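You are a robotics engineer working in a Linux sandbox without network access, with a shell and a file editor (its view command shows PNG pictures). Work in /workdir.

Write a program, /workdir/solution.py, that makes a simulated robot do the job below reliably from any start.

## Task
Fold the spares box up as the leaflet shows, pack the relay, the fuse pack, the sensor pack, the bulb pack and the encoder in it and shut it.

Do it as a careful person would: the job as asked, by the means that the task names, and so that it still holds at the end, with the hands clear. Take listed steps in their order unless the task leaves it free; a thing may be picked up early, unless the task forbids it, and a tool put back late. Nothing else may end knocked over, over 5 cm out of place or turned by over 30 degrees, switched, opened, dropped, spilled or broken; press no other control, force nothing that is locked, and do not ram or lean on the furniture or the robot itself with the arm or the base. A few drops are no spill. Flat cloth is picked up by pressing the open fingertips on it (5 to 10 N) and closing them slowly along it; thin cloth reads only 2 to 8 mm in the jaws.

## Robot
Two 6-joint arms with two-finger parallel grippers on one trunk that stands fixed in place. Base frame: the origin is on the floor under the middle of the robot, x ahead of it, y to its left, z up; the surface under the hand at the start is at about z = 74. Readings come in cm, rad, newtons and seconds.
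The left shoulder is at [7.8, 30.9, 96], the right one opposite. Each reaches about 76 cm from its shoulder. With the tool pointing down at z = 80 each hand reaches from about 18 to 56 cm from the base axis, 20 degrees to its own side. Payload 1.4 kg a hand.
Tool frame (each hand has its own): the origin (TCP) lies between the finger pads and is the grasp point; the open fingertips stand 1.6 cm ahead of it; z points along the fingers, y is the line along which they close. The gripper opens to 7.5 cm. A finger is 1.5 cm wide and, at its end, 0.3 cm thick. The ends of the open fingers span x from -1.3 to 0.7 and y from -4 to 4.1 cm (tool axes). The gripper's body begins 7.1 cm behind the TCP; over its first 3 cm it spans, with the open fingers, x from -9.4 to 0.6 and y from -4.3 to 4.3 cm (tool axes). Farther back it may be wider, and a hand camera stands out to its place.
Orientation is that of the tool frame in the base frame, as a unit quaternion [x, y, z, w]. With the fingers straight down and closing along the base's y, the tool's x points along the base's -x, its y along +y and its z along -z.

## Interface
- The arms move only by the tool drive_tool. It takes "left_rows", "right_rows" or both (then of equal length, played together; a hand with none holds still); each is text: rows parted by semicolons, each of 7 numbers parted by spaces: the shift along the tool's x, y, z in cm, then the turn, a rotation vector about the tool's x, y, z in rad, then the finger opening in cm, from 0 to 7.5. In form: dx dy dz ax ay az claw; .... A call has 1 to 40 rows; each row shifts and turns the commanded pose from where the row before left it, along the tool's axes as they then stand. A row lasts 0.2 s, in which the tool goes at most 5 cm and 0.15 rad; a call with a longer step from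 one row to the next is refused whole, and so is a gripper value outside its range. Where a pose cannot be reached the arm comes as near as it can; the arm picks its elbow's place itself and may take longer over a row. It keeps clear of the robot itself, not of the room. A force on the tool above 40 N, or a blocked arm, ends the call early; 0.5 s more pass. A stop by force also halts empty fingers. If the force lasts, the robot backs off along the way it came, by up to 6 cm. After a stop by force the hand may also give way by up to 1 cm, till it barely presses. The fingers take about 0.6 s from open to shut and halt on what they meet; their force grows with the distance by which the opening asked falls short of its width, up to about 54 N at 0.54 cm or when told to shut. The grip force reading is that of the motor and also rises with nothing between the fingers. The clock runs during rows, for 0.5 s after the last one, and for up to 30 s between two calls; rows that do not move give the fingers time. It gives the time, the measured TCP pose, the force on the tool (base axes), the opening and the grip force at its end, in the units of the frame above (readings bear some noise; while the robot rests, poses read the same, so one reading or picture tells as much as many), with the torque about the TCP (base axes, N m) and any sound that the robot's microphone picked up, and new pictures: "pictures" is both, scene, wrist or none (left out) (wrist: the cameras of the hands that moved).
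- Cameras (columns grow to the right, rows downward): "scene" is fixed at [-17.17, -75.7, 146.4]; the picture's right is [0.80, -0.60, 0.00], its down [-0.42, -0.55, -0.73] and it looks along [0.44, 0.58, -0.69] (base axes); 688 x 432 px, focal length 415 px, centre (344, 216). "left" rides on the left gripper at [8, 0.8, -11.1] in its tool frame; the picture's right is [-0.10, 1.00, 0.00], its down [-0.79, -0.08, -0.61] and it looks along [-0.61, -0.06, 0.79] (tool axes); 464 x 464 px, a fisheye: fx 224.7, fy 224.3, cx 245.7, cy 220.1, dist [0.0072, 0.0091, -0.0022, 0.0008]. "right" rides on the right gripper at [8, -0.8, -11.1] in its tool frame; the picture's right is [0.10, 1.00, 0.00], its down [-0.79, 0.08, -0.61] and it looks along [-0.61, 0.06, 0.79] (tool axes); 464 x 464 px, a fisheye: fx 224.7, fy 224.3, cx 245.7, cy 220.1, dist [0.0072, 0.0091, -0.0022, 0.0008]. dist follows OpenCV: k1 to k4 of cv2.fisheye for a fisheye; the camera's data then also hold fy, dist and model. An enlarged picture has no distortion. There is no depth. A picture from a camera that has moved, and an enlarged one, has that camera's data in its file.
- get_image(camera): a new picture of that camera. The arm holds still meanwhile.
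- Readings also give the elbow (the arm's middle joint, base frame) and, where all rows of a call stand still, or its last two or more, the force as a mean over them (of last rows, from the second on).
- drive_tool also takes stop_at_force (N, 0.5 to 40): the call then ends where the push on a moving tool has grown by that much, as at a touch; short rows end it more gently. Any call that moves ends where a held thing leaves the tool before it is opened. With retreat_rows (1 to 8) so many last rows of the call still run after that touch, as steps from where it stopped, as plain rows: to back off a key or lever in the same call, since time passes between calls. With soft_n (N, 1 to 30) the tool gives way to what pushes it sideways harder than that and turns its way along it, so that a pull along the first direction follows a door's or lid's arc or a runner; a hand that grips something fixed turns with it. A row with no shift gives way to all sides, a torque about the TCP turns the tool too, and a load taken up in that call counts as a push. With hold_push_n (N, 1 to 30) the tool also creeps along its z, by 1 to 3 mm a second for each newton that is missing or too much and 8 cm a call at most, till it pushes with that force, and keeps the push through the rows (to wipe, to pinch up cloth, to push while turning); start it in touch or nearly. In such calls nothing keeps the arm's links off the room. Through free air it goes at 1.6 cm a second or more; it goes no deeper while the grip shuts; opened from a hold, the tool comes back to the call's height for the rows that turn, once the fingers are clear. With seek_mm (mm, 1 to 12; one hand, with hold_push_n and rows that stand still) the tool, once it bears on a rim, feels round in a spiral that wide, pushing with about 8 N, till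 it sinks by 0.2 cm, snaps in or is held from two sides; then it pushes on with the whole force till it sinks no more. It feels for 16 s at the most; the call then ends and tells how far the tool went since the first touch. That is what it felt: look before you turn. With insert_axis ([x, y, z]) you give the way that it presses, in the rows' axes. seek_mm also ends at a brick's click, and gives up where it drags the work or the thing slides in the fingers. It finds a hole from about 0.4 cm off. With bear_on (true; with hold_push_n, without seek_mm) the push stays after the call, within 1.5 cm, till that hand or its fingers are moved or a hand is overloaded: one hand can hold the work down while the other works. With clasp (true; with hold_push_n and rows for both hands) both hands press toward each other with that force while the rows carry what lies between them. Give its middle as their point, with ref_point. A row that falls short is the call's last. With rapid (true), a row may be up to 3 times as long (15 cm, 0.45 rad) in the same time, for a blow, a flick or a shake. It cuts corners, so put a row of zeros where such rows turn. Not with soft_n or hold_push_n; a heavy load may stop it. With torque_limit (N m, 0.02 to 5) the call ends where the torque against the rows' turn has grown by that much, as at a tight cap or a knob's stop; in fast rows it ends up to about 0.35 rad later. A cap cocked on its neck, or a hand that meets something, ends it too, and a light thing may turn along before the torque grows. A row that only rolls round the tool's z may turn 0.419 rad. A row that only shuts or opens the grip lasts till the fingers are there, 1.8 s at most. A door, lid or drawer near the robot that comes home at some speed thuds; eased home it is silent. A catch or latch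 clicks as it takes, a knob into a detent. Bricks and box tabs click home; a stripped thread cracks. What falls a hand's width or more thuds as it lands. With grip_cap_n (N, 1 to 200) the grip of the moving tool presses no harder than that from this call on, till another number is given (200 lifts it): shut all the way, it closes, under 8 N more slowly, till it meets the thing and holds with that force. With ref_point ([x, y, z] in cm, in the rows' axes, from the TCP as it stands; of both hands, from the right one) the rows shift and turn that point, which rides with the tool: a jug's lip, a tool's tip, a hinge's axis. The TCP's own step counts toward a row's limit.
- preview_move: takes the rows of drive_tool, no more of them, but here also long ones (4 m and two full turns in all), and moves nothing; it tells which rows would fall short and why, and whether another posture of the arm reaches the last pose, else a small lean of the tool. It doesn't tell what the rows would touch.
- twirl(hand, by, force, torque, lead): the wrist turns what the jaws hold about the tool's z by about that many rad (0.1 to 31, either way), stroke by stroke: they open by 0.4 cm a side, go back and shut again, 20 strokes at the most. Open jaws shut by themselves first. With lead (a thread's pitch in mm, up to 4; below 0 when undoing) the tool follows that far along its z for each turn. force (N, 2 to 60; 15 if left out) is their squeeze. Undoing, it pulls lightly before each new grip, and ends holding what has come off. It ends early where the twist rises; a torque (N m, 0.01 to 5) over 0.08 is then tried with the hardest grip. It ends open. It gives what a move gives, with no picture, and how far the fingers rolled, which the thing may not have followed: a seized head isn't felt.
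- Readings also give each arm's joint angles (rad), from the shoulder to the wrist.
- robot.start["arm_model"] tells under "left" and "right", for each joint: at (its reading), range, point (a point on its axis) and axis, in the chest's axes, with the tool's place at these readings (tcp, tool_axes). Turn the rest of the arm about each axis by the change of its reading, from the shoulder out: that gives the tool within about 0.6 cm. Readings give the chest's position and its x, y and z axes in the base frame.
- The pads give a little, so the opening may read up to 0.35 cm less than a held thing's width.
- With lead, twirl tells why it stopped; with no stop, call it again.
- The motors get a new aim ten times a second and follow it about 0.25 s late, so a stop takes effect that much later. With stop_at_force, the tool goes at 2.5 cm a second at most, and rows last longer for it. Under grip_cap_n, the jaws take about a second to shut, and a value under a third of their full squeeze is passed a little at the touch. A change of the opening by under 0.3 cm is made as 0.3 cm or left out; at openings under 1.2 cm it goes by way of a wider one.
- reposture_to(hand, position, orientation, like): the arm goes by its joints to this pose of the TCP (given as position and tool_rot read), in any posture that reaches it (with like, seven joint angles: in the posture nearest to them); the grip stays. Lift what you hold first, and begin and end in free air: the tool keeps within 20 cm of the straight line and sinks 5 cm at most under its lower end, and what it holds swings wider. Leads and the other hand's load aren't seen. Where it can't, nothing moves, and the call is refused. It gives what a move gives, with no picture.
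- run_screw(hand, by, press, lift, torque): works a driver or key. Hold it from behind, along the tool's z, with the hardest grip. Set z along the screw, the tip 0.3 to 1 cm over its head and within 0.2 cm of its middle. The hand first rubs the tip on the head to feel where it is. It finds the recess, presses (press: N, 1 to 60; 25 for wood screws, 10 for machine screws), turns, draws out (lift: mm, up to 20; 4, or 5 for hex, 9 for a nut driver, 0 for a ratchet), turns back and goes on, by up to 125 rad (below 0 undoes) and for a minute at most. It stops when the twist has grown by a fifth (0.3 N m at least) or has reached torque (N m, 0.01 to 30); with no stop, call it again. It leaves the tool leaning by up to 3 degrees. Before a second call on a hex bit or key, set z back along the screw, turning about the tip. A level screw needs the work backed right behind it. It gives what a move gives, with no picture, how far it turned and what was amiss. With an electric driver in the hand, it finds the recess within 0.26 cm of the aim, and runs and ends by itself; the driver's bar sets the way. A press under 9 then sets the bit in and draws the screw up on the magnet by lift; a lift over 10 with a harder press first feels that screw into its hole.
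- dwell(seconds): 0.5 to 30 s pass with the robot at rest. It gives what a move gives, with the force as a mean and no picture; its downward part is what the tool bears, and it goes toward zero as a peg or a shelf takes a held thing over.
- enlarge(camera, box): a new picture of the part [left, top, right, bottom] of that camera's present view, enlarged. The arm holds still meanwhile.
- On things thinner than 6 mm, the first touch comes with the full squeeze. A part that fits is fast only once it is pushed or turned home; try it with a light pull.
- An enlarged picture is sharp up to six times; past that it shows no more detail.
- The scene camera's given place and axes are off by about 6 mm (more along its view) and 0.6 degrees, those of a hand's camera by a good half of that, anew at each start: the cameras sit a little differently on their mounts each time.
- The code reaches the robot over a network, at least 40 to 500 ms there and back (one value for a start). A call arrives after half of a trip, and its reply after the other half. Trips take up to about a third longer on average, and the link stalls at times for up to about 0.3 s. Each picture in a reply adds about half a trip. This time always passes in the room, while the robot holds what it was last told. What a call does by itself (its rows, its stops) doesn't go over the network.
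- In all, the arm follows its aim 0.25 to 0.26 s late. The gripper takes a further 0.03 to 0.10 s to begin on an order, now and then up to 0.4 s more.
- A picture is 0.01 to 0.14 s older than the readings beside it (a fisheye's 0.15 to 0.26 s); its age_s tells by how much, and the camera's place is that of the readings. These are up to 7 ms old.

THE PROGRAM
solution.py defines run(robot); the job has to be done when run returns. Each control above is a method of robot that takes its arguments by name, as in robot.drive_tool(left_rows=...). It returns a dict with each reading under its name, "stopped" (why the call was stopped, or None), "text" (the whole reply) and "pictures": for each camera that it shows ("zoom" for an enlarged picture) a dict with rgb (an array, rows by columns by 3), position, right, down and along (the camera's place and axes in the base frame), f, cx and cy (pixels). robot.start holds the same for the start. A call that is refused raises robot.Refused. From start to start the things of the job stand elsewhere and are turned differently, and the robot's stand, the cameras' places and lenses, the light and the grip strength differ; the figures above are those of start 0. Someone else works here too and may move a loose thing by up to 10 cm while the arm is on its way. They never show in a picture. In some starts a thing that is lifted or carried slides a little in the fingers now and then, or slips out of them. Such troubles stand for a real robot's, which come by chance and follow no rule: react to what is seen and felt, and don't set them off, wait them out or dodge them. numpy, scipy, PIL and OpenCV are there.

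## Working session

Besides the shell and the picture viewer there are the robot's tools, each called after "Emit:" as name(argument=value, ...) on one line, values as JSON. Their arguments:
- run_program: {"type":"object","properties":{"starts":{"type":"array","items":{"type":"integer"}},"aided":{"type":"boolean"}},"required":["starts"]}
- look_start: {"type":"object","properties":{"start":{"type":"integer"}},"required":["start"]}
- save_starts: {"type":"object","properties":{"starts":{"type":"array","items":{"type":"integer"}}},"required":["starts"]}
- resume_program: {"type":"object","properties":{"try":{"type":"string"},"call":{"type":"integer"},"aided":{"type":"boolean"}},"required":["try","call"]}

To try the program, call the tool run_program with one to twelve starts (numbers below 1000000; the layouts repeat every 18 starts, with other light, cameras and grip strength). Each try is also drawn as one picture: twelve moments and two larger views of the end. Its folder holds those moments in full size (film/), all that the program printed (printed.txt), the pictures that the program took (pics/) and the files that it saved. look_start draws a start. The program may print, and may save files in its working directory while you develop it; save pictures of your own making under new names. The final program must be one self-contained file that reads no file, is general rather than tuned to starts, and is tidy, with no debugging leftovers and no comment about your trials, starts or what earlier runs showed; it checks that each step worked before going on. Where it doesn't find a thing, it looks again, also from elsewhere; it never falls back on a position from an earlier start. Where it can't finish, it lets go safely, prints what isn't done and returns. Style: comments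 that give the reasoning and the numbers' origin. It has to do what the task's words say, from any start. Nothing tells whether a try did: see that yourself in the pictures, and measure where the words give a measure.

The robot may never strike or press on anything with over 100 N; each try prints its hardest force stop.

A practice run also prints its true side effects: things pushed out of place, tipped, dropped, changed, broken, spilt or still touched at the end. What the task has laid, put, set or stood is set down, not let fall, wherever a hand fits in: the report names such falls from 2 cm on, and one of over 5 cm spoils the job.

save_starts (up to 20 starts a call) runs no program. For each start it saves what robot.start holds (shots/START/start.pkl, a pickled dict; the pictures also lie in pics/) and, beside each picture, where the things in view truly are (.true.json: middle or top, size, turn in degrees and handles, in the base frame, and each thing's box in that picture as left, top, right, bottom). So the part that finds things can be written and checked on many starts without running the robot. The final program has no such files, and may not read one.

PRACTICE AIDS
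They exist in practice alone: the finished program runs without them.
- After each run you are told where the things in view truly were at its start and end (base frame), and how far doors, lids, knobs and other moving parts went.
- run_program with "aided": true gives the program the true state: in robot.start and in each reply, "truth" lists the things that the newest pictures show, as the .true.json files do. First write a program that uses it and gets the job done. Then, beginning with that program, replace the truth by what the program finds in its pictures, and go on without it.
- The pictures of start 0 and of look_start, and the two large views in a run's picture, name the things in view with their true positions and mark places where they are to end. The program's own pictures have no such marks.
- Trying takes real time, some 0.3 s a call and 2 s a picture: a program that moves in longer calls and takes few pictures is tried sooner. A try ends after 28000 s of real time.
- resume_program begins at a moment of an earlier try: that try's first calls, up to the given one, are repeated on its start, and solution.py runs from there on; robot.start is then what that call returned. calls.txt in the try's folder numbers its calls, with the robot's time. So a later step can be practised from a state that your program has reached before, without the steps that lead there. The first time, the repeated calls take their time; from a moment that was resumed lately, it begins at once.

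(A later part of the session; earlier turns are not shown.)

```bash
cd /workdir && cat src/c_box.py src/d_see.py
```

```text
# ---------------------------------------------------------------------------------------------------- the box
# The blank, measured on pictures of it, in the box's own frame: x toward its right side, y toward the lid, z up from
# the middle of the card. Each panel: parent, a point on its crease, the crease's axis, and its outline when flat.
CARD = 0.3


def _mirrored(half):
    return half + [(-x, y) for x, y in half[::-1]]


PANELS = {
    "base": (None, (0, 0), X, _mirrored([(9.65, -8.16), (9.65, 8.16)])),
    "front": ("base", (0, -8.16), -X, _mirrored([(9.8, -12.95), (9.8, -8.16)])),
    "top": ("front", (0, -12.95), -X, _mirrored([(9.4, -13.63), (9.4, -12.95)])),
    "inner": ("top", (0, -13.63), -X, _mirrored([(9.1, -18.3), (9.4, -13.63)])),
    "back": ("base", (0, 8.16), X, _mirrored([(9.65, 8.16), (9.65, 13.0)])),
    "lid": ("back", (0, 13.0), X, _mirrored([(9.25, 13.0), (9.25, 28.32)])),
    "flap": ("lid", (0, 28.32), X, _mirrored([(8.7, 28.32), (7.55, 32.3)])),
}
for _n, _s in (("right", 1), ("left", -1)):
    for _name, _parent, _point, _axis, _outline in (
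            ("side", "base", (9.65, 0), -_s * Y, [(9.65, -7.82), (14.48, -7.82), (14.48, 7.82), (9.65, 7.82)]),
            ("front ear", _n + " side", (0, -7.82), -X,
             [(10, -13.75), (13.3, -13.75), (14.27, -11.75), (14.27, -7.82), (10, -7.82)]),
            ("back ear", _n + " side", (0, 7.82), X, [(10, 7.82), (14.27, 7.82), (14.27, 11.4), (13.3, 13.35), (10, 13.35)]),
            ("wing", "lid", (9.17, 0), -_s * Y,
             [(9.17, 13.65), (10, 13.85), (11.2, 14.8), (12.4, 16.4), (13.2, 18), (13.2, 26.15), (9.17, 27.7)]),
            ("tab", "inner", (0, -18.3), -X, [(3.8, -18.6), (6.85, -18.6), (7.05, -18.3), (3.6, -18.3)])):
        PANELS[_n + " " + _name] = (_parent, (_s * _point[0], _point[1]), _axis, [(_s * x, y) for x, y in _outline][::_s])
NAMES = list(PANELS)
PARENT = [NAMES.index(p[0] or "base") for p in PANELS.values()]
PIVOT = np.array([(*p[1], 0) for p in PANELS.values()], float)
AXIS = np.array([p[2] for p in PANELS.values()])
OUTLINE = [np.array(p[3], np.float32) for p in PANELS.values()]
CARRIES = np.eye(len(NAMES), dtype=bool)            # [a, b]: panel b swings with the crease of panel a
for _k in range(len(NAMES) - 1, 0, -1):
    CARRIES[PARENT[_k]] |= CARRIES[_k]


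def _inside(k, points):
    """How deep flat points lie inside the (convex) outline of panel k."""
    a = OUTLINE[k]
    along = unit(np.roll(a, -1, 0) - a)
    inward = np.c_[-along[:, 1], along[:, 0]]
    return (points[..., :2] @ inward.T - (a * inward).sum(1)).min(-1)


def _samples():
    """Points 0.6 cm apart round each panel (panel, place, outward normal, is it a cut edge), and some on its face."""
    rim, face = [], []
    for k, corners in enumerate(OUTLINE):
        for a, b in zip(corners, np.roll(corners, -1, 0)):
            count, normal = max(1, int(norm(b - a) / .6)), unit([b[1] - a[1], a[0] - b[0]])
            for p in a + (np.arange(count)[:, None] + .5) / count * (b - a):
                joined = any(_inside(j, p + .05 * normal) > 0 for j in range(len(NAMES)) if k == PARENT[j] or j == PARENT[k])
                rim.append((k, *p, 0, *normal, 0, not joined))
        grid = np.stack(np.meshgrid(np.arange(-14.4, 15, 1.6), np.arange(-18, 33, 1.6)), -1).reshape(-1, 2)
        face += [(k, *p, 0) for p in np.vstack([grid[_inside(k, grid) > 0], corners])]
    rim, face = np.array(rim), np.array(face)
    return rim[:, 0].astype(int), rim[:, 1:4], rim[:, 4:7], rim[:, 7] > 0, face[:, 0].astype(int), face[:, 1:]


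RIM_PANEL, RIM, RIM_NORMAL, RIM_CUT, FACE_PANEL, FACE = _samples()


class Box:
    """Where the box's base lies, and the angle of each crease (0 flat, 90 as in the finished box)."""

    def __init__(self, base, angles=None):
        self.base, self.angles = base, np.zeros(len(NAMES)) if angles is None else np.array(angles, float)

    def __getitem__(self, names):
        """The angle of a crease, or the sum for several that are parted by commas."""
        return sum(self.angles[NAMES.index(name)] for name in names.split(","))

    def bent(self, angles):
        return Box(self.base, [angles.get(n, a) for n, a in zip(NAMES, self.angles)])

    def moved(self, dx, dy, deg):
        return Box(pose(p=(dx, dy, 0)) @ about(self.base[:3, 3], Z, deg) @ self.base, self.angles)

    def panels(self):
        """For each panel, the pose that takes its flat outline to where it is now."""
        T = about(PIVOT, AXIS, self.angles)
        T[0] = self.base
        for k in range(1, len(NAMES)):
            T[k] = T[PARENT[k]] @ T[k]
        return T

    def point(self, name, flat):
        return apply(self.panels()[NAMES.index(name)], flat)

    def cloud(self, without=()):
        keep = ~np.isin(FACE_PANEL, [NAMES.index(n) for n in without])
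        return apply(self.panels()[FACE_PANEL[keep]], FACE[keep])

    def flat(self):
        """The same box with its base exactly level on the table."""
        return Box(pose(turn(Z, heading(self.base)), [*self.base[:2, 3], TABLE + CARD / 2]), self.angles)

    def hit(self, eye, rays, margin=0.0):
        """[panel, ray]: the distance at which the ray from `eye` meets the panel; infinite if it misses."""
        far = np.full((len(NAMES), len(rays)), np.inf)
        for k, T in enumerate(self.panels()):
            o, d = apply(inv(T), eye), rays @ T[:3, :3]
            t = -o[2] / np.where(abs(d[:, 2]) < 1e-6, 1e-6, d[:, 2])
            met = (t > 0) & (_inside(k, o + t[:, None] * d) > -margin)
            far[k, met] = t[met]
        return far



# ---------------------------------------------------------------------------------------------------- pictures
def camera_pose(picture):
    u, _, v = np.linalg.svd(np.column_stack([picture["right"], picture["down"], picture["along"]]))
    return pose(u @ v, picture["position"])


def sample(image, px):
    px = np.asarray(px, np.float32)
    rows = px.reshape(-1, px.shape[-2], 2)
    return cv2.remap(image, rows[..., 0], rows[..., 1], cv2.INTER_LINEAR).reshape(px.shape[:-1] + image.shape[2:])


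def filled(shape, polygons):
    mask = np.zeros(shape, np.float32)
    for corners in polygons:
        cv2.fillPoly(mask, [np.clip(corners * 8, -4e4, 4e4).round().astype(np.int32)], 1, shift=3)
    return mask


def warmth(rgb):
    """About +0.10 on card, -0.14 on the blue table and 0 on grey; the 60 keeps grain in the dark from counting."""
    return (rgb[..., 0] - rgb[..., 2]) / (rgb.sum(-1) + 60)


class View:
    """A picture with its camera, and with what its colours say about card and table."""

    def __init__(self, picture, T, centres, radii):
        """`centres` and `radii` are the balls that wrap the robot's arms."""
        self.T = T
        self.focal = np.array([picture["f"], picture.get("fy", picture["f"])])
        self.centre = np.array([picture["cx"], picture["cy"]]) - .5
        self.lens = [*picture["dist"][::-1], 1] if picture.get("model") == "fisheye" else None
        rgb = cv2.GaussianBlur(np.asarray(picture["rgb"], np.float32), (0, 0), .7)
        table = warmth(rgb) < -.1
        if table.sum() > 1000:                       # the table's blue serves as the white balance
            rgb *= np.float32([78, 104, 133]) / np.median(rgb[table], 0)
        self.rgb, self.warm, self.light = rgb, warmth(rgb), rgb.mean(-1)
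        self.green = (rgb[..., 1] - (rgb[..., 0] + rgb[..., 2]) / 2) / (rgb.sum(-1) + 60)
        arms = np.zeros(self.light.shape, np.uint8)
        for centre, px, radius in zip(apply(inv(T), centres), self.pixel(centres), radii):
            if centre[2] > 0 and norm(centre) > radius + 1:
                size = np.arcsin(min(radius / norm(centre), .9)) if self.lens else radius / centre[2]
                cv2.circle(arms, tuple(px.astype(int)), int(self.focal[0] * size), 1, -1)
        # Grey is floor or leaflet, unless an arm may be there; then it says nothing, like the fisheye's black corners.
        self.blind = (arms > 0) & (abs(self.warm) < .06) | (self.light < 8)
        card = np.clip((self.warm - .03) / .03, 0, 1) * (self.warm < .22) * (self.light < 225)
        blue = np.clip((-self.warm - .05) / .04, 0, 1)
        self.evidence = (card - np.maximum(blue, .6 * (self.warm < .02)) * ~self.blind).astype(np.float32)
        # A cut edge shows its flutes as a dark line on the card.
        closed = cv2.morphologyEx(self.light, cv2.MORPH_CLOSE, np.ones((9, 9), np.uint8))
        amid = cv2.blur(card.astype(np.float32), (11, 11))
        self.line = cv2.GaussianBlur(np.clip(1 - self.light / (closed + 1), 0, .5) * (amid > .7), (0, 0), 1.3)
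        # At a panel's edge the colour steps by some 5 % a pixel; on bare card it changes by 1 %.
        slope = norm(np.stack([*np.gradient(np.log(self.light + 10)), *np.gradient(3 * self.warm)], -1))
        free = cv2.dilate(self.blind.astype(np.uint8), np.ones((5, 5))) == 0
        self.step = cv2.GaussianBlur((np.minimum(slope, .08) - .025) * (amid > .25) * free, (0, 0), 1.5)

    def pixel(self, points, T=None):
        d = apply(inv(self.T if T is None else T), points)
        if self.lens is None:
            return self.centre + self.focal * d[..., :2] / np.maximum(d[..., 2:], 1e-2)
        r = norm(d[..., :2])[..., None] + 1e-9
        angle = np.arctan2(r, d[..., 2:])
        return self.centre + self.focal * d[..., :2] / r * angle * np.polyval(self.lens, angle ** 2)

    def ray(self, px):
        m = (np.asarray(px, float) - self.centre) / self.focal
        depth = np.ones_like(m[..., :1])
        if self.lens is not None:
            angle = r = norm(m)[..., None] + 1e-9
            for _ in range(5):
                angle = r / np.polyval(self.lens, angle ** 2)
            m, depth = m / r * np.sin(angle), np.cos(angle)
        return rotate(self.T, unit(np.concatenate([m, depth], -1)))

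    def at_height(self, rays, z):
        return self.T[:3, 3] + rays * (z - self.T[2, 3]) / np.minimum(rays[..., 2:], -1e-3)

    def edges(self, box):
        """The box's rim points that are not hidden by it: their numbers, flat places, normals in the picture and
        lengths in pixels, whether they have the background behind them, and whether they show a raised cut edge."""
        T = box.panels()[RIM_PANEL]
        p, out, up = apply(T, RIM), rotate(T, RIM_NORMAL), T[:, :3, 2]
        eye = self.T[:3, 3]
        px = self.pixel(p)
        along = self.pixel(p + .05 * np.cross(up, out)) - px
        n = unit(np.c_[along[:, 1], -along[:, 0]] + 1e-9)
        n *= np.sign(((self.pixel(p + .05 * out) - px) * n).sum(1) + 1e-9)[:, None]
        # Of the card's two faces, the one that reaches farther out in the picture makes the outline.
        face = np.sign(((self.pixel(p + .05 * up) - px) * n).sum(1)) * CARD / 2
        outer = self.pixel(p + face[:, None] * up)
        far = box.hit(eye, unit(p - eye))
        far[RIM_PANEL, np.arange(len(p))] = np.inf
        shown = np.flatnonzero(far.min(0) > norm(p - eye) - .5)
        clear = np.all([np.isinf(box.hit(eye, self.ray(outer + k * n), .1)).all(0) for k in (3.5, 7)], 0)
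        line = ~clear & RIM_CUT & ((unit(eye - p) * out).sum(1) > .25) & (apply(inv(box.base), p)[:, 2] > 1)
        flat = RIM + (face * ~line)[:, None] * Z
        return shown, flat[shown], n[shown], norm(along)[shown] * .6 / .05, clear[shown], line[shown]

    def agreement(self, box, inner=False):
        """Card-coloured pixels inside the box's outline less the table-coloured ones; with `inner`, also the steps
        of light along its cut edges, a full one weighing as much as a band of card 9 pixels wide."""
        px = self.pixel(apply(box.panels()[RIM_PANEL], RIM))
        mask = filled(self.light.shape, [px[RIM_PANEL == k] for k in range(len(NAMES))])
        score = cv2.sumElems(self.evidence * mask)[0]
        if inner:
            index, _, _, length, _, _ = self.edges(box)
            score += 150 * (sample(self.step, px[index]) * length)[RIM_CUT[index]].sum()
        return score

    def match(self, box, reach):
        """For each expected edge point, the pixel of the likeliest real edge within `reach` pixels across it."""
        index, flat, n, _, clear, line = self.edges(box)
        px = self.pixel(apply(box.panels()[RIM_PANEL[index]], flat))
        keep = (clear | line) & (sample(self.light, px) > 8)
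        index, flat, n, line, px = index[keep], flat[keep], n[keep], line[keep], px[keep]
        if len(index) < 10:
            return index[:0], flat[:0], n[:0], n[:0], 0
        steps = np.arange(-reach - 3, reach + 3.01, .5)
        path = px[:, None] + steps[:, None] * n[:, None]
        warm, evidence, dark = sample(self.warm, path), sample(self.evidence, path), sample(self.line, path)
        border = (warm[:, 4:-8] - warm[:, 8:-4]) * (evidence[:, :-12] > .3) * (evidence[:, 12:] < -.3)
        strength = np.where(line[:, None], dark[:, 6:-6] - .04, border) * np.exp(-.3 * (steps[6:-6] / reach) ** 2)
        best = strength.argmax(1)
        rows, mid = np.arange(len(best)), np.clip(best, 1, strength.shape[1] - 2)
        before, peak, after = (strength[rows, mid + k] for k in (-1, 0, 1))
        offset = steps[6:-6][best] + .5 * np.clip(.5 * (before - after) / np.minimum(before - 2 * peak + after, -1e-6), -.5, .5)
        found = (peak > .04) & (best == mid)
        # An outline point counts as refuted where the picture shows only card, or only table, on both sides of it.
        inner, outer = evidence[:, len(steps) // 2 - 6], evidence[:, len(steps) // 2 + 6]
        refuted = ~line & ~found & ((inner < -.5) | (outer > .5))
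        return index[found], flat[found], n[found], (px + offset[:, None] * n)[found], refuted.sum()


def shifted(view, box, slack, unknown):
    """The box moved by up to `slack` cm, and by 4 degrees for each of them, to where its outline has card inside it
    and table outside. Panels that swing with the `unknown` creases are left out."""
    known = ~CARRIES[[NAMES.index(n) for n in unknown]].any(0)
    steps = np.array(list(itertools.product(np.linspace(-1, 1, 11), repeat=3)))
    while slack > .6:
        index, flat, n, _, clear, _ = view.edges(box)
        use = clear & known[RIM_PANEL[index]]
        if use.sum() < 20:
            break
        p = apply(box.panels()[RIM_PANEL[index]], flat)[use][::2]
        across = unit(view.ray(view.pixel(p) + n[use][::2]) - view.ray(view.pixel(p))) * max(slack / 5, .3)
        moves = placed(turn(Z, 4 * slack * steps[:, 2]), box.base[:3, 3] + slack * steps * [1, 1, 0], box.base[:3, 3])
        inner, outer = (sample(view.evidence, view.pixel(apply(moves[:, None], p + s * across))) for s in (-1, 1))
        # Of places that fit alike, the nearest is taken.
        score = (np.minimum(inner, -outer) + .3 * (inner - outer)).sum(1) - 2 * norm(steps) ** 2
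        box, slack = Box(moves[score.argmax()] @ box.base, box.angles), slack / 3
    return box


def swung(view, box, ranges, step):
    """The box with each of the creases, in turn, at the angle in its range that fits best, or at the nearest of those
    that fit alike. A key of `ranges` may name several creases, parted by commas, that bend alike."""
    for names, (low, high) in ranges.items():
        tries = [box.bent(dict.fromkeys(names.split(","), a)) for a in np.linspace(low, high, int((high - low) / step) + 2)]
        box = max(tries, key=lambda b: view.agreement(b, True) - .4 * abs(b[names] - box[names]))
    return box


def decided(view, box, ranges):
    """Whether each of these creases fits clearly better as it is than at any angle that is 25 degrees or more away.
    One that is hidden or seen edge-on fits alike at many; 60 is what a strip of card 8 pixels square counts for."""
    others = [box.bent(dict.fromkeys(names.split(","), a)) for names, ends in ranges.items()
              for a in np.linspace(*ends, 14) if abs(a * len(names.split(",")) - box[names]) > 25]
    return view.agreement(box, True) > 60 + max((view.agreement(other, True) for other in others), default=-np.inf)


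def search(view, box, slack, ranges):
    """Coarse fit of the box's place and of the angles in `ranges`."""
    box = shifted(view, box, slack, [n for names in ranges for n in names.split(",")])
    if len(ranges) == 2:                   # two creases may hide each other's error, so all their pairs are tried
        grids = [[dict.fromkeys(names.split(","), a) for a in np.linspace(*ends, 9)] for names, ends in ranges.items()]
        box = max((box.bent({**a, **b}) for a, b in itertools.product(*grids)), key=view.agreement)
    box = swung(view, box, ranges, 4)
    for step in (.4, .2):
        for _ in range(8):
            best = max([box] + [box.moved(*(s * step * e * [1, 1, 3])) for e in np.eye(3) for s in (1, -1)], key=view.agreement)
            if best is box:
                break
            box = best
    return swung(view, box, ranges, 3)


def refine(view, box, lift, spread, reaches=(10, 6, 4, 3)):
    """Fine fit to the edges. `lift` (cm) and `spread` (degrees, for each crease) say how far the box may seem to be
    off the table and its creases off their known angles. Returns the box, the edge points that agree with it and
    the number that don't."""
    known = box.angles
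    weight = 1 / np.r_[5, 5, lift, lift * 2, lift * 2, 15, spread[1:]] ** 2
    for reach in reaches:
        index, flat, n, seen, refuted = view.match(box, reach)
        if len(index) < 15:
            return box, None, refuted
        for _ in range(3):
            T = box.panels()
            p = apply(T[RIM_PANEL[index]], flat)
            miss = ((view.pixel(p) - seen) * n).sum(1)
            slope = np.stack([((view.pixel(p + .01 * e) - seen) * n).sum(1) - miss for e in np.eye(3)], 1) / .01
            axes = np.vstack([np.eye(3), rotate(T, AXIS)[1:]])
            pivots = np.vstack([np.tile(T[0, :3, 3], (3, 1)), apply(T, PIVOT)[1:]])
            swings = (np.cross(axes, p[:, None] - pivots) * slope[:, None]).sum(-1) * np.radians(1)
            J = np.c_[slope, swings * np.vstack([np.ones((3, len(p))), CARRIES[1:, RIM_PANEL[index]]]).T]
            # Neighbouring points share their errors, so each counts as good to 2 pixels only.
            w = .25 / (1 + (3 * miss / reach) ** 2) ** 2
            off = np.r_[0, 0, T[0, 2, 3] - TABLE - CARD / 2, np.degrees([-T[0, 1, 2], T[0, 0, 2]]), 0, (box.angles - known)[1:]]
            x = -np.linalg.solve(J.T @ (J * w[:, None]) + np.diag(weight), J.T @ (w * miss) + weight * off)
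            box = Box(pose(spin(np.radians(x[3:6])) @ T[0, :3, :3], T[0, :3, 3] + x[:3]), box.angles + np.r_[0, x[6:]])
    good = abs(miss) < 1.5
    return box, (index[good], flat[good], n[good], seen[good]), refuted + (~good).sum()


# The table is mapped in cells of 0.5 cm, over all that the arms can reach.
CELL, CORNER = 0.5, np.array([-10.0, -90.0])
GRID = np.stack([*np.meshgrid(*(c + CELL * np.arange(n) for c, n in zip(CORNER, (220, 320))), indexing="ij"),
                 np.full((220, 320), TABLE)], -1)


def lookup(field, points):
    cell = np.clip(np.round((points[..., :2] - CORNER) / CELL).astype(int), 0, np.array(field.shape) - 1)
    return field[cell[..., 0], cell[..., 1]]


def find_blank(views):
    """The flat blank: where its shape covers the most card and the least table, tried every cm and 4 degrees."""
    seen = sum(sample(v.evidence, v.pixel(GRID[::2, ::2])) for v in views).astype(np.float32)
    best = -np.inf
    for yaw in range(0, 360, 4):
        shape = filled((73, 73), [(corners @ turn(Z, yaw)[:2, :2].T + 36)[:, ::-1] for corners in OUTLINE])
        # Card just outside the outline speaks against a place, too.
        score = cv2.filter2D(seen, -1, 2 * shape - cv2.dilate(shape, np.ones((5, 5))), borderType=cv2.BORDER_CONSTANT)
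        cell = np.unravel_index(score.argmax(), score.shape)
        if score[cell] > best:
            best, box = score[cell], Box(pose(turn(Z, yaw), GRID[::2, ::2][cell] + CARD / 2 * Z))
    return box, best
```

```bash
cd /workdir && for s in 0 2 7 8 9 10 11 13 14 15 23; do echo "== $s"; grep -E "tilted|pushed|lowered|Shut'" runs/053_start$s/log.txt | cut -c1-230; done; sed -n 1,200p dev3/hooks.py | grep -n "def tell" -A16
```

```text
== 0
('Shut', -2.5, -42, 'right', -1, 15) ('Press', (2.5, -7.82, 4.85), 'left', 30, -16, -45) cost 4.9
('Shut', -2.5, -42, 'right', -1, 15) ('Press', (2.5, -7.82, 4.85), 'left', 30, -16, -45) cost 4.8
     tilted: in [-17.07  -0.02   7.73] out [-9.7  -0.04  8.89] tilt 9.0 op 7.46 g0 F [6 2 0]
     pushed 4.4: in [-15.36  -0.09   7.69] out [-9.75 -0.09  8.7 ] tilt 10.2 op 5.70 g0 F [8 7 1]
     lowered: in [-15.12  -0.25   5.51] out [-10.89  -0.24   6.44] tilt 12.3 op 4.33 g2 F [-4 -4  1]
== 2
('Shut', 2.5, -42, 'right', -1, 30) ('Press', (-2.5, -7.82, 4.85), 'left', 15, -16, -45) cost 4.8
('Shut', 2.5, -42, 'right', -1, 30) ('Press', (-2.5, -7.82, 4.85), 'left', 15, -16, -45) cost 4.7
     tilted: in [-17.14   0.14   7.95] out [-9.87  0.16  9.11] tilt 8.9 op 7.36 g0 F [0 0 2]
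     pushed 4.4: in [-15.06   0.03   7.69] out [-9.87  0.06  8.65] tilt 10.3 op 5.28 g1 F [3 7 2]
     lowered: in [-14.77  -0.43   5.1 ] out [-10.43  -0.37   6.11] tilt 12.7 op 4.46 g0 F [-3 -2  4]
== 7
('Shut', -2.5, -42, 'right', -1, 30) ('Press', (0, -7.82, 4.85), 'left', 30, -32, -45) cost 5.5
('Shut', -2.5, -42, 'right', -1, 30) ('Press', (0, -7.82, 4.85), 'left', 30, -32, -45) cost 5.3
     tilted: in [-17.2   -0.12   7.93] out [-9.82 -0.15  9.09] tilt 9.1 op 7.47 g0 F [5 2 0]
     pushed 4.4: in [-15.19  -0.36   7.72] out [-9.88 -0.38  8.68] tilt 10.3 op 5.40 g1 F [-3  0  0]
     lowered: in [-15.02  -0.57   5.53] out [-10.75  -0.54   6.48] tilt 12.3 op 4.37 g4 F [ 0 -2  4]
('Shut', 2.5, -42, 'right', -1, 0) None cost 1.8
('Shut', 0, -34, 'right', -1, 15) None cost 2.7
('Shut', 0, -42, 'right', -1, 0) None cost 3.9
     tilted: in [-17.07   0.05   7.5 ] out [-9.83 -0.02  8.66] tilt 9.1 op 7.33 g0 F [-2 -2  0]
     pushed 4.4: in [-15.17   0.08   7.28] out [-9.69  0.02  8.35] tilt 11.0 op 5.59 g0 F [-3 -2  1]
     lowered: in [-14.82   0.1    4.69] out [-10.64   0.08   5.67] tilt 13.1 op 4.29 g0 F [-5 -3  1]
== 8
('Shut', 2.5, -42, 'right', -1, 0) ('Press', (-2.5, -7.82, 4.85), 'left', 30, -16, -45) cost 4.5
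('Shut', 2.5, -42, 'right', -1, 0) ('Press', (-2.5, -7.82, 4.85), 'left', 30, -16, -45) cost 4.4
     tilted: in [-17.16  -0.11   7.62] out [-9.8  -0.12  8.85] tilt 9.5 op 7.46 g0 F [-7 -4  0]
     pushed 4.4: in [-15.34   0.02   7.02] out [-10.03  -0.     8.04] tilt 10.9 op 5.40 g1 F [-5 -2  2]
     lowered: in [-15.42  -0.11   4.63] out [-10.98  -0.11   5.66] tilt 13.1 op 4.56 g1 F [-5 -4  2]
== 9
('Shut', 2.5, -42, 'right', -1, 15) ('Press', (0, -7.82, 4.85), 'left', 15, -32, -45) cost 4.7
('Shut', 2.5, -42, 'right', -1, 15) ('Press', (0, -7.82, 4.85), 'left', 15, -32, -45) cost 4.7
     tilted: in [-17.18   0.15   7.72] out [-9.78  0.15  8.91] tilt 9.1 op 7.49 g0 F [4 3 2]
     pushed 4.4: in [-15.25  -0.2    7.2 ] out [-10.68  -0.2    7.99] tilt 9.8 op 4.64 g1 F [-6 -7  1]
     lowered: in [-15.36  -0.22   6.95] out [-11.07  -0.22   7.86] tilt 11.9 op 4.39 g3 F [-6 -8  8]
     pushed 3.7: in [-14.74  -0.04   7.83] out [-10.97  -0.05   8.4 ] tilt 8.6 op 3.82 g0 F [-5 -4  2]
     lowered: in [-15.01  -0.21   7.31] out [-11.44  -0.21   8.02] tilt 11.2 op 3.64 g3 F [-5 -6  8]
     pushed 3.0: in [-14.28  -0.08   8.17] out [-11.27  -0.09   8.59] tilt 8.1 op 3.04 g1 F [-6 -6  0]
     lowered: in [-14.59  -0.15   7.59] out [-11.53  -0.15   8.16] tilt 10.7 op 3.11 g3 F [-4 -4 10]
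('Shut', 0, -42, 'right', -1, 30) ('Press', (-2.5, -7.82, 4.85), 'left', 30, -16, -45) cost 5.6
     tilted: in [-17.02   0.01   7.74] out [-9.67  0.02  8.97] tilt 9.5 op 7.45 g0 F [-5 -7  1]
     pushed 4.4: in [-14.91  -0.08   7.19] out [-10.16  -0.08   8.09] tilt 10.7 op 4.84 g2 F [ 7 10  1]
     lowered: in [-15.16  -0.25   5.22] out [-10.72  -0.23   6.24] tilt 12.8 op 4.55 g2 F [-6 -6  4]
== 10
('Shut', 2.5, -42, 'right', -1, 0) ('Press', (0, -7.82, 4.85), 'left', 15, -32, -45) cost 4.4
('Shut', 2.5, -42, 'right', -1, 15) ('Press', (0, -7.82, 4.85), 'left', 15, -32, -45) cost 4.3
     tilted: in [-17.17   0.13   7.72] out [-9.79  0.11  8.9 ] tilt 9.1 op 7.48 g0 F [1 1 2]
     pushed 4.4: in [-15.06   0.27   7.35] out [-10.54   0.26   8.14] tilt 10.0 op 4.59 g3 F [-2 -2  1]
     lowered: in [-15.34   0.11   6.98] out [-11.01   0.12   7.9 ] tilt 12.1 op 4.43 g7 F [-4 -5 10]
     pushed 3.7: in [-14.66   0.31   7.77] out [-10.9    0.29   8.33] tilt 8.6 op 3.81 g1 F [-1  0  0]
     lowered: in [-14.91   0.24   7.36] out [-11.18   0.25   8.13] tilt 11.6 op 3.81 g11 F [-4 -4 11]
     pushed 3.0: in [-14.26   0.3    8.07] out [-11.16   0.29   8.5 ] tilt 8.0 op 3.13 g1 F [-3 -2  2]
     lowered: in [-14.41   0.26   7.58] out [-11.37   0.27   8.18] tilt 11.1 op 3.10 g11 F [-4 -4 11]
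('Shut', 0, -34, 'right', -1, 0) ('Press', (2.5, -7.82, 4.85), 'left', 30, -32, -45) cost 5.5
     tilted: in [-17.19   0.03   7.58] out [-9.78  0.04  8.79] tilt 9.3 op 7.51 g0 F [-7 -6  1]
     pushed 4.4: in [-15.25   0.19   6.96] out [-9.92  0.18  8.  ] tilt 11.1 op 5.43 g1 F [-2  0  2]
     lowered: in [-15.1    0.04   4.55] out [-10.89   0.03   5.56] tilt 13.4 op 4.32 g0 F [-6 -6  2]
== 11
('Shut', 2.5, -42, 'right', -1, 15) ('Press', (0, -7.82, 4.85), 'left', 15, -32, -45) cost 4.8
('Shut', 2.5, -42, 'right', -1, 15) ('Press', (0, -7.82, 4.85), 'left', 15, -32, -45) cost 4.6
     tilted: in [-17.05  -0.12   7.76] out [-9.66 -0.14  8.96] tilt 9.3 op 7.48 g0 F [-4 -5  1]
     pushed 4.4: in [-15.5    0.27   7.69] out [-9.89  0.22  8.75] tilt 10.8 op 5.71 g1 F [2 5 2]
     lowered: in [-15.15   0.16   5.33] out [-10.89   0.13   6.3 ] tilt 12.9 op 4.37 g2 F [-4 -4  5]
== 13
('Shut', 2.5, -42, 'right', -1, 15) ('Press', (0, -7.82, 4.85), 'left', 15, -32, -45) cost 4.7
('Shut', 2.5, -42, 'right', -1, 15) ('Press', (0, -7.82, 4.85), 'left', 15, -32, -45) cost 4.6
     tilted: in [-17.    -0.11   7.68] out [-9.59 -0.13  8.92] tilt 9.5 op 7.51 g0 F [-2 -4  0]
     pushed 4.4: in [-14.81   0.12   7.62] out [-9.97  0.12  8.54] tilt 10.8 op 4.92 g2 F [2 4 0]
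     lowered: in [-14.95  -0.02   5.45] out [-10.66  -0.02   6.45] tilt 13.1 op 4.40 g3 F [-2 -4  3]
== 14
('Shut', 2.5, -42, 'right', -1, 15) ('Press', (0, -7.82, 4.85), 'left', 30, -16, -45) cost 5.3
('Shut', 2.5, -42, 'right', -1, 15) ('Press', (0, -7.82, 4.85), 'left', 30, -16, -45) cost 5.2
     tilted: in [-17.07  -0.1    7.6 ] out [-9.68 -0.13  8.79] tilt 9.2 op 7.49 g0 F [2 2 1]
     pushed 4.4: in [-15.27   0.15   7.24] out [-9.75  0.14  8.26] tilt 10.5 op 5.62 g1 F [2 3 0]
     lowered: in [-15.     0.     4.78] out [-10.61   0.02   5.82] tilt 13.3 op 4.52 g2 F [-4 -3  1]
== 15
('Shut', 2.5, -42, 'right', -1, 15) ('Press', (0, -7.82, 4.85), 'left', 30, -16, -45) cost 4.8
('Shut', -2.5, -42, 'right', -1, 30) ('Press', (2.5, -7.82, 4.85), 'left', 30, 0, -90) cost 5.2
('Shut', 2.5, -34, 'right', -1, 30) ('Press', (-2.5, -7.82, 4.85), 'left', 15, -16, -45) cost 5.5
     tilted: in [-16.93  -0.1    7.73] out [-9.54 -0.1   8.96] tilt 9.4 op 7.49 g0 F [-5 -6  0]
     pushed 4.4: in [-14.63   0.3    8.02] out [-10.07   0.34   8.9 ] tilt 10.7 op 4.65 g1 F [-3 -4  1]
     lowered: in [-14.84   0.23   5.59] out [-10.55   0.3    6.65] tilt 13.3 op 4.42 g5 F [-1 -2  5]
('Shut', 0, -42, 'right', -1, 15) ('Press', (-2.5, -7.82, 4.85), 'left', 30, -16, -45) cost 6.0
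('Shut', 2.5, -26, 'right', -1, 15) ('Press', (0, -7.82, 4.85), 'left', 15, -32, -45) cost 7.0
     tilted: in [-17.21  -0.11   7.3 ] out [-9.82 -0.11  8.49] tilt 9.2 op 7.49 g0 F [7 9 0]
     pushed 4.4: in [-15.04  -0.15   7.03] out [-9.41 -0.15  8.12] tilt 11.0 op 5.74 g1 F [3 3 0]
     lowered: in [-14.56  -0.27   5.38] out [-10.23  -0.24   6.42] tilt 13.5 op 4.46 g7 F [-3 -4  3]
== 23
('Shut', 2.5, -42, 'right', -1, 15) ('Press', (0, -7.82, 4.85), 'left', 15, -32, -45) cost 4.8
('Shut', 2.5, -42, 'right', -1, 15) ('Press', (0, -7.82, 4.85), 'left', 15, -32, -45) cost 4.7
     tilted: in [-17.05  -0.01   7.68] out [-9.69 -0.04  8.88] tilt 9.3 op 7.46 g0 F [-4 -6  0]
     pushed 4.4: in [-15.52   0.25   7.45] out [-10.22   0.26   8.38] tilt 10.0 op 5.38 g1 F [1 2 1]
     lowered: in [-15.37   0.19   7.01] out [-10.93   0.22   8.  ] tilt 12.4 op 4.55 g4 F [-4 -5 11]
     pushed 3.7: in [-14.63   0.32   7.62] out [-10.85   0.32   8.22] tilt 9.1 op 3.83 g2 F [0 1 1]
     lowered: in [-15.     0.19   5.08] out [-11.26   0.21   5.86] tilt 11.7 op 3.83 g0 F [-3 -5  2]
('Shut', 2.5, -34, 'right', -1, 0) None cost 2.5
     tilted: in [-16.98  -0.17   7.33] out [-9.59 -0.19  8.56] tilt 9.5 op 7.49 g0 F [2 2 1]
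     pushed 4.4: in [-14.46  -0.63   6.69] out [-9.44 -0.59  7.73] tilt 11.7 op 5.12 g0 F [-6 -6 -2]
     lowered: in [-14.67  -0.34   4.46] out [-10.27  -0.29   5.5 ] tilt 13.4 op 4.52 g0 F [-4 -5  1]
```

```bash
cd /workdir && cat src/f_hands.py src/g_survey.py
```

```text
# ---------------------------------------------------------------------------------------------------- moving
# Where an idle hand waits (joint angles): folded up high on its own side, pointing down and away from the work.
PARKED = {"left": np.array([.5, -.2, 1.7, 1.2, 0, 0]), "right": np.array([-.9, -.2, 1.7, 1.2, 0, 0])}
NOTHING = np.zeros((0, 3))


class Hands:
    """Drives the arms, by aims for their joints, and keeps them off the room, the box, the items and each other."""

    def __init__(self, robot):
        self.robot, self.now = robot, dict(robot.start)
        self.arm = {h: Arm(robot.start, h) for h in HANDS}
        self.aim = {h: self.joints(h) for h in HANDS}
        self.claw = {h: OPEN for h in HANDS}
        self.bias = {h: np.zeros(6) for h in HANDS}      # how far the joints rest short of their aims
        self.adrift = set(HANDS)                         # hands whose aim is known only roughly, as after a stop
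        self.room = self.box = self.carrier = None       # `carrier` is the hand that has an item, if one has
        self.loose, self.clicks = [], 0                  # the items that lie about, and the clicks heard

    def call(self, name, **arguments):
        try:
            self.now.update(getattr(self.robot, name)(**arguments))
        except self.robot.Refused as refusal:
            raise Failed("the robot refused a move (%s)" % refusal) from None
        self.clicks += self.now["text"].count("click")

    def joints(self, h):
        return self.arm[h].joints(self.now[h + "_joint angles"])

    def pose(self, h):
        return self.arm[h].true_pose(self.joints(h))

    def opening(self, h):
        return self.now[h + "_opening"]

    def litter(self, but=None):
        return np.vstack([NOTHING] + [item.cloud() for item in self.loose if item is not but])

    def play(self, h, postures, claws=None, lead=0, step=4.0, still=0, repairs=8, pictures="none", **options):
        """Goes through the postures, with the aim `lead` beyond each, by at most `step` cm a row, and stays for `still`
        rows more. Returns why the robot stopped short, if it did."""
        arm, aims = self.arm[h], np.reshape(postures + lead, (-1, 6))
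        claws = np.broadcast_to(np.clip(self.claw[h] if claws is None else claws, 0, OPEN), len(aims))
        path = [np.r_[self.aim[h], self.claw[h]]]
        for goal in np.c_[np.clip(aims, arm.low + .02, arm.high - .02), claws]:
            T = arm.read_pose(np.linspace(path[-1], goal, 11)[:, :6])
            D = inv(T[:-1]) @ T[1:]
            count = 10 * max(norm(D[:, :3, 3]).max() / step, norm(rotvec(D[:, :3, :3])).max() / min(.14, step * .06))
            path += list(np.linspace(path[-1], goal, int(count) + 2)[1:])
        path = np.array(path + path[-1:] * still)
        for first in range(0, len(path) - 1, 40):
            part = path[first:first + 41]
            T = arm.read_pose(part[:, :6])
            D = inv(T[:-1]) @ T[1:]
            rows = ";".join(" ".join("%.6f" % v for v in row) for row in np.c_[D[:, :3, 3], rotvec(D[:, :3, :3]), part[1:, 6]])
            self.call("drive_tool", **{h + "_rows": rows}, **options, pictures=pictures if first + 41 >= len(path) else "none")
            self.aim[h], self.claw[h], why = part[-1, :6], part[-1, 6], self.now["stopped"]
            if why:
                row = re.search(r"row (\d+)", why)
                rest = path[first + min(int(row[1]) if row else 40, len(part) - 1):]
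                self.stopped(h, rest[0, 6], repairs)
                # The robot also stops whenever card that pressed on the pads comes free, as it does in folding.
                if "held thing" in why and self.carrier != h and repairs:
                    return self.play(h, rest[:, :6], rest[:, 6], step=step, repairs=repairs - 1, pictures=pictures, **options)
                return why
            if "out of reach" in self.now["text"]:
                self.aim[h] = self.joints(h) + np.broadcast_to(lead, aims.shape)[-1]
                self.adrift.add(h)
                return "out of reach"
        return None

    def stopped(self, h, claw, repairs):
        """After a stop the robot aims both hands where they stand, so one that holds the box down needs its push anew."""
        other, aim = OTHER[h], self.aim[OTHER[h]]
        self.aim, self.claw[h], self.adrift = {k: self.joints(k) for k in HANDS}, claw, set(HANDS)
        if repairs and norm(aim - self.aim[other]) > .1:
            self.play(other, aim, step=1.2, repairs=0)

    def follow(self, h, poses, claws=None, push=None, **options):
        """Goes through true tool poses. `push` is (force, point of the tool) for the hand to bear on something."""
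        q = self.arm[h].solve(np.asarray(poses))
        return self.play(h, q, claws, self.bias[h] + (self.arm[h].give(q, *push) if push else 0), **options)

    def settle(self, h, T, claw=None, within=.25, **options):
        """Goes straight to T in free air, and aims off by what sag and friction leave, till the fingertips are there."""
        here = self.pose(h)
        stopped = self.follow(h, blend(here, T, np.linspace(0, 1, int(norm(T[:3, 3] - here[:3, 3]) / 2.5) + 2)[1:]), claw, **options)
        for _ in range(2):
            if stopped or norm(apply(self.pose(h), TIP) - apply(T, TIP)) < within:
                break
            self.bias[h] = np.clip(self.bias[h] + self.arm[h].solve(T) - self.joints(h), -.06, .06)
            stopped = self.follow(h, T)
        if stopped:
            raise Failed("the %s hand did not get to the work (%s)" % (h, stopped))

    def resync(self, h):
        """Rows are steps from the robot's own aim, so in free air that aim is set anew wherever it may differ from ours."""
        if h in self.adrift:
            aim = self.joints(h)
            try:
                self.call("reposture_to", hand=h, position=self.now[h + "_position"], orientation=self.now[h + "_tool_rot"],
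                          like=self.now[h + "_joint angles"])
            except Failed:                 # refused right beside the robot's own body; the rough aim will do to get away
                return
            self.aim[h] = aim
            self.adrift.discard(h)

    def wait(self, seconds):
        self.call("dwell", seconds=seconds)

    def clearance(self, h, q, opening, cloud, other=None, tips=True):
        """The least gap (cm) between the arm at each posture and the table, the room, `cloud` and the other arm at the
        posture `other`. Without `tips`, the fingers' ends may touch the table."""
        c, r = self.arm[h].balls(q, opening)
        counts = np.where(tips | (np.arange(len(r)) >= TIPS), 0, np.inf)
        gap = np.minimum(self.room.gap(c), c[..., 2] - TABLE + counts)
        if len(cloud):
            gap = np.minimum(gap, cKDTree(cloud).query(c, distance_upper_bound=15)[0])
        if other is not None:
            c2, r2 = self.arm[OTHER[h]].balls(other, self.claw[OTHER[h]])
            gap = np.minimum(gap, (cdist(c.reshape(-1, 3), c2) - r2).min(-1).reshape(gap.shape) - 1)
        return (gap - r).min(-1)

    def route(self, h, goal, claw):
        """A way through the joints' space, straight if that is free, else by way of two postures; and whether it will do."""
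        arm, start, cloud = self.arm[h], self.joints(h), np.vstack([self.box.cloud(), self.litter()])
        gap = lambda q: self.clearance(h, q, max(claw, self.opening(h)), cloud, self.joints(OTHER[h]))
        ends, tips = gap(np.array([start, goal])), apply(arm.read_pose(np.array([start, goal])), TIP)
        length = lambda a, b: norm((a - b) * [2, 2, 1.5, 1, 1, .5])

        def short(a, b):
            # Near its ends a way can't be freer than they are; from there it should gain room quickly, up to 3 cm,
            # or 5 cm for an item, which stands out of the fingers.
            q = np.linspace(a, b, 24)
            wanted = (ends + .2 * norm(apply(arm.read_pose(q), TIP)[..., None, :] - tips)).min(-1)
            return np.maximum(np.minimum(wanted, 5 if self.carrier == h else 3) - gap(q) - .3, 0).max(0)

        if ends[1] < -.5 or not short(start, goal):
            return [goal], ends[1] >= -.5
        # The postures to choose from: those straight over the two ends, and some drawn by lot round them and between.
        over = arm.solve(np.array([raised(arm.true_pose(q), up) for q in (start, goal) for up in (0, 4, 9, 15)]))
        seeds = np.vstack([over, np.linspace(over[2], over[6], 5), [np.r_[q[0], PARKED[h][1:5], q[5]] for q in (start, goal)]])
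        via = np.vstack([seeds, *(seeds + np.random.default_rng(0).normal(size=(10, *seeds.shape)) * [.2, .2, .3, .3, .2, .3])])
        via = np.clip(via, np.r_[arm.low[:2], .5, arm.low[3:]] + .08, arm.high - .08)
        first, last = short(start + 0 * via, via), short(via, goal + 0 * via)
        total = (length(start, via) + 6 * first)[:, None] + length(via[:, None], via) + (length(via, goal) + 6 * last)
        for ranks in np.split(np.argsort(total, axis=None)[:2000], [40, 300]):
            i, j = np.unravel_index(ranks, total.shape)
            between = short(via[i], via[j])
            k = (total[i, j] + 6 * between).argmin()
            worst = max(first[i[k]], between[k], last[j[k]])
            if between[k] < .5:
                break
        if worst >= 1.7: print("    route", h, "worst %.1f" % worst, ends, start, goal, self.joints(OTHER[h]))  # dbg
        return [via[i[k]], via[j[k]], goal], worst < 1.7

    def travel(self, h, goal, claw=None, alone=False, **options):
        """Takes the hand through free air to these joint angles. Unless `alone`, the other hand may be sent away."""
        claw = self.claw[h] if claw is None else claw
        if claw < self.claw[h] - 3:        # fingers that are to be shut need less room on the way, too
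            for _ in range(2):             # but first they rise, if they may still be astride a wall
                if self.clearance(h, self.joints(h), 0, self.box.cloud()) < 1:
                    self.play(h, self.arm[h].solve(raised(self.arm[h].true_pose(self.aim[h]), 2.5)))
            self.play(h, self.aim[h], claw)
        for _ in range(2):
            self.resync(h)
            way, free = self.route(h, goal, claw)
            if not free and not alone:
                self.park(OTHER[h], alone=True)
                way, free = self.route(h, goal, claw)
            if not free:
                raise Failed("there is no free way for the %s hand" % h)
            if self.play(h, np.array(way), claw, self.bias[h], step=4.8, **options) not in (None, "out of reach"):
                raise Failed("the %s hand was stopped on its way" % h)
            if norm(self.joints(h) - goal) < .15:
                return
            self.adrift.add(h)
        raise Failed("the %s hand did not get to its place" % h)

    def park(self, h, alone=False):
        if norm(self.joints(h) - PARKED[h]) > .2:
            self.travel(h, PARKED[h], alone=alone)

    def withdraw(self):
        """From wherever a step broke off, each hand stops pushing, sets down what it carries, lets go and draws back."""
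        for h in HANDS:
            if self.carrier == h and self.opening(h) > 1:
                T = self.pose(h)
                self.follow(h, raised(T, TABLE + .6 - apply(T, TIP)[2]), step=1, stop_at_force=10)
            # The box may not be where it is thought to be, so a hand that is low or has a grip counts as near it, too.
            near = self.clearance(h, self.joints(h), self.opening(h), np.vstack([self.box.cloud(), self.litter()])) < 1.5
            if near or apply(self.pose(h), TIP)[2] < TABLE + 12 or self.opening(h) > self.claw[h] + .1:
                self.play(h, self.joints(h), lead=self.bias[h], step=2)
                self.play(h, self.aim[h], self.opening(h) + 2.5, still=2)
                back = self.pose(h) @ pose(p=-3 * Z)
                q = self.arm[h].solve(np.array([raised(back, up) for up in (0, 4, 8)]))
                self.play(h, np.vstack([self.joints(h), q[self.arm[h].room(q) > -5]]), lead=self.bias[h], step=2)
        self.carrier = None

    def retire(self):
        """Leaves both hands empty and, as far as they can get there, parked."""
        for move in (self.withdraw, lambda: self.park("left"), lambda: self.park("right")) if self.room else ():
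            try:
                move()
            except Failed as failure:
                print("The hands may not be clear: %s." % failure)

    def picture(self, camera):
        """A hand's picture is up to 0.26 s older than the readings, so it is taken after a row of rest."""
        if camera in HANDS:
            self.play(camera, self.aim[camera], pictures="wrist")
        if camera not in HANDS or self.now["stopped"]:
            self.call("get_image", camera=camera)
        picture = self.now["pictures"][camera]
        balls = [self.arm[h].balls(self.joints(h), self.opening(h)) for h in HANDS]
        return View(picture, self.arm[camera].camera(self.joints(camera)) if camera in HANDS else camera_pose(picture),
                    np.vstack([c for c, _ in balls]), np.concatenate([r + (.5 if h == camera else 2) for h, (_, r) in zip(HANDS, balls)]))

    def viewpoints(self, h, points, near, far, count=4000):
        """Postures at which the hand's camera is `near` to `far` cm from these points, and how well it sees each:
        1 above the fingertips, 0.4 lower down, where the fingers hide half of the picture, 0 outside it."""
        arm, random = self.arm[h], np.random.default_rng(0)
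        along = unit(np.c_[random.uniform(-1.3, 1.3, (count, 2)), -np.ones(count)])
        R = frame(along, random.normal(size=(count, 3)))
        eye = points.mean(0) - along * random.uniform(near, far, (count, 1))
        q = arm.solve(pose(R @ turn(X, -random.uniform(8, 30, count)), eye) @ inv(arm.mount))
        q = q[arm.room(q) > 10]
        q = q[self.clearance(h, q, OPEN, self.box.cloud(), PARKED[OTHER[h]]) > 5] if len(q) else q
        d = unit(apply(inv(arm.camera(q))[:, None], points))
        return q, ((abs(d[..., :2]).max(-1) < sin(50)) & (d[..., 2] > .4) & (d[..., 1] < .35)) * np.where(d[..., 1] < -.17, 1, .4)

    def vantage(self, points, eye, used=()):
        """Takes a camera to where it sees the points from near `eye`, but not from where it has been `used` already.
        Returns its hand."""
        choices = []
        for h in HANDS:
            q, shown = self.viewpoints(h, points, 20, 38)
            eyes = self.arm[h].camera(q)[:, :3, 3]
            cost = norm(eyes - eye) / 5 + 10 * (1 - shown.mean(1)) + .5 * norm(q - self.joints(h)) + sum(5 * (norm(eyes - e) < 9) for e in used)
            choices += [(cost.min(), h, q[cost.argmin()])] if len(q) else []
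        if not choices:
            return None
        _, h, q = min(choices, key=lambda choice: choice[0])
        self.park(OTHER[h])
        self.travel(h, q, OPEN)
        return h


# ---------------------------------------------------------------------------------------------------- the survey
STIFF = np.full(len(NAMES), .01)       # a spread for creases that are known to be flat


def calibrate(arms, blank, shots):
    """Fits both arms' calibrations and the flat blank's place to the edge points of all shots (hand, joints, view,
    points). Returns the blank, and the pixels by which each shot's points are off."""
    def misses(x):
        arms["left"].cal, arms["right"].cal = x[:48].reshape(2, 24) * Arm.SPREAD
        base = blank.moved(*x[48:]).base
        pixels = [((view.pixel(apply(base, flat), arms[h].camera(q)) - seen) * n).sum(1) for h, q, view, (_, flat, n, seen) in shots]
        # As in refine(), a point counts as good to 2 pixels. The blank may shift by some 2 cm against the scene's picture.
        return np.r_[np.concatenate(pixels) / 2, x[:48], x[48:] / [2, 2, 4]]

    x = least_squares(misses, np.r_[arms["left"].cal / Arm.SPREAD, arms["right"].cal / Arm.SPREAD, 0, 0, 0], max_nfev=6).x
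    parts = np.split(2 * misses(x), np.cumsum([len(points[0]) for *_, points in shots]))
    for h, q, view, _ in shots:
        view.T = arms[h].camera(q)
    return blank.moved(*x[48:]), [np.sqrt(np.mean(part ** 2)) for part in parts[:-1]]


def overview(hands):
    """The scene's picture, and the blank as it shows it. If the blank is hidden, the hands move up and aside first."""
    for _ in range(2):
        views = [hands.picture(camera) for camera in ("scene", *HANDS)]
        blank, score = find_blank(views)
        if score > 300:                    # a quarter of the blank's 1200 square cm
            return views[0], refine(views[0], search(views[0], blank, 3, {}), 1, STIFF)[0].flat()
        for h in HANDS:
            hands.resync(h)
            hands.play(h, PARKED[h])
    raise Failed("the blank is not in sight")


def tour(hands, h, scene, shots):
    """Adds to the shots the blank as this hand sees it from eight postures that are as unlike each other as can be.
    The left hand looks at the blank's front half, which is nearer to it."""
    hands.park(OTHER[h])
    chart = RIM[::10] if h == "right" else RIM[::10] * (1, .6, 1)
    places, shown = hands.viewpoints(h, apply(hands.box.base, chart) + (h == "left") * 10 * Y, 24, 45, 8000)
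    share = (shown > 0).mean(1)
    places = places[share >= min(.8, np.sort(share)[-30:].min(initial=1))]
    chosen = list(places[:1])
    for _ in range(min(7, len(places) - 1)):
        chosen.append(places[norm((places[:, None] - chosen) * [2, 2, 2, 1.5, 1.5, 1]).min(1).argmax()])
    for q in sorted(chosen, key=lambda q: q[5]):
        try:
            hands.travel(h, q)
        except Failed:                     # the other postures will do
            continue
        view = hands.picture(h)
        _, points, bad = refine(view, search(view, hands.box, 4, {}), 3, STIFF, (20, 12, 8, 5, 3))
        if points and len(points[0]) > 60 + bad:
            shots.append((h, hands.joints(h), view, points))
            hands.box, errors = calibrate(hands.arm, hands.box, shots)
            # True shots agree to under a pixel. One in which an edge was taken for its neighbour stands out once
            # there are enough others.
            while max(errors) > 1.5 and sum(shot[0] == h for shot in shots) > 3:
                del shots[np.argmax(errors)]
                hands.box, errors = calibrate(hands.arm, hands.box, shots)
            hands.room = Room([scene] + [shot[2] for shot in shots], hands.box)


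def survey(hands):
    """Finds the blank, and uses it as a chart on which each arm learns where its hand truly is: the motors' readings
    are off by up to 6 degrees. The same pictures give the map of the table. Returns those pictures."""
    for _ in range(3):
        for arm in hands.arm.values():
            arm.cal = np.zeros(24)
        scene, blank = overview(hands)
        hands.box, hands.room, shots = blank, Room([scene], blank), []
        for h in ("right", "left"):
            tour(hands, h, scene, shots)
        # The chart is good only if nobody has moved it meanwhile.
        fits = [refine(view, search(view, blank, 10, {}), .05, STIFF) for view in (scene, hands.picture("scene"))]
        moved = (all(points and len(points[0]) > 60 + bad for _, points, bad in fits) and
                 norm(apply(fits[0][0].base, RIM) - apply(fits[1][0].base, RIM)).mean() > 1.5)
        if not moved and min(sum(shot[0] == h for shot in shots) for h in HANDS) >= 4:
            return [scene] + [shot[2] for shot in shots]
        hands.park("left")
    raise Failed("the hands' cameras can't make out the blank")
```

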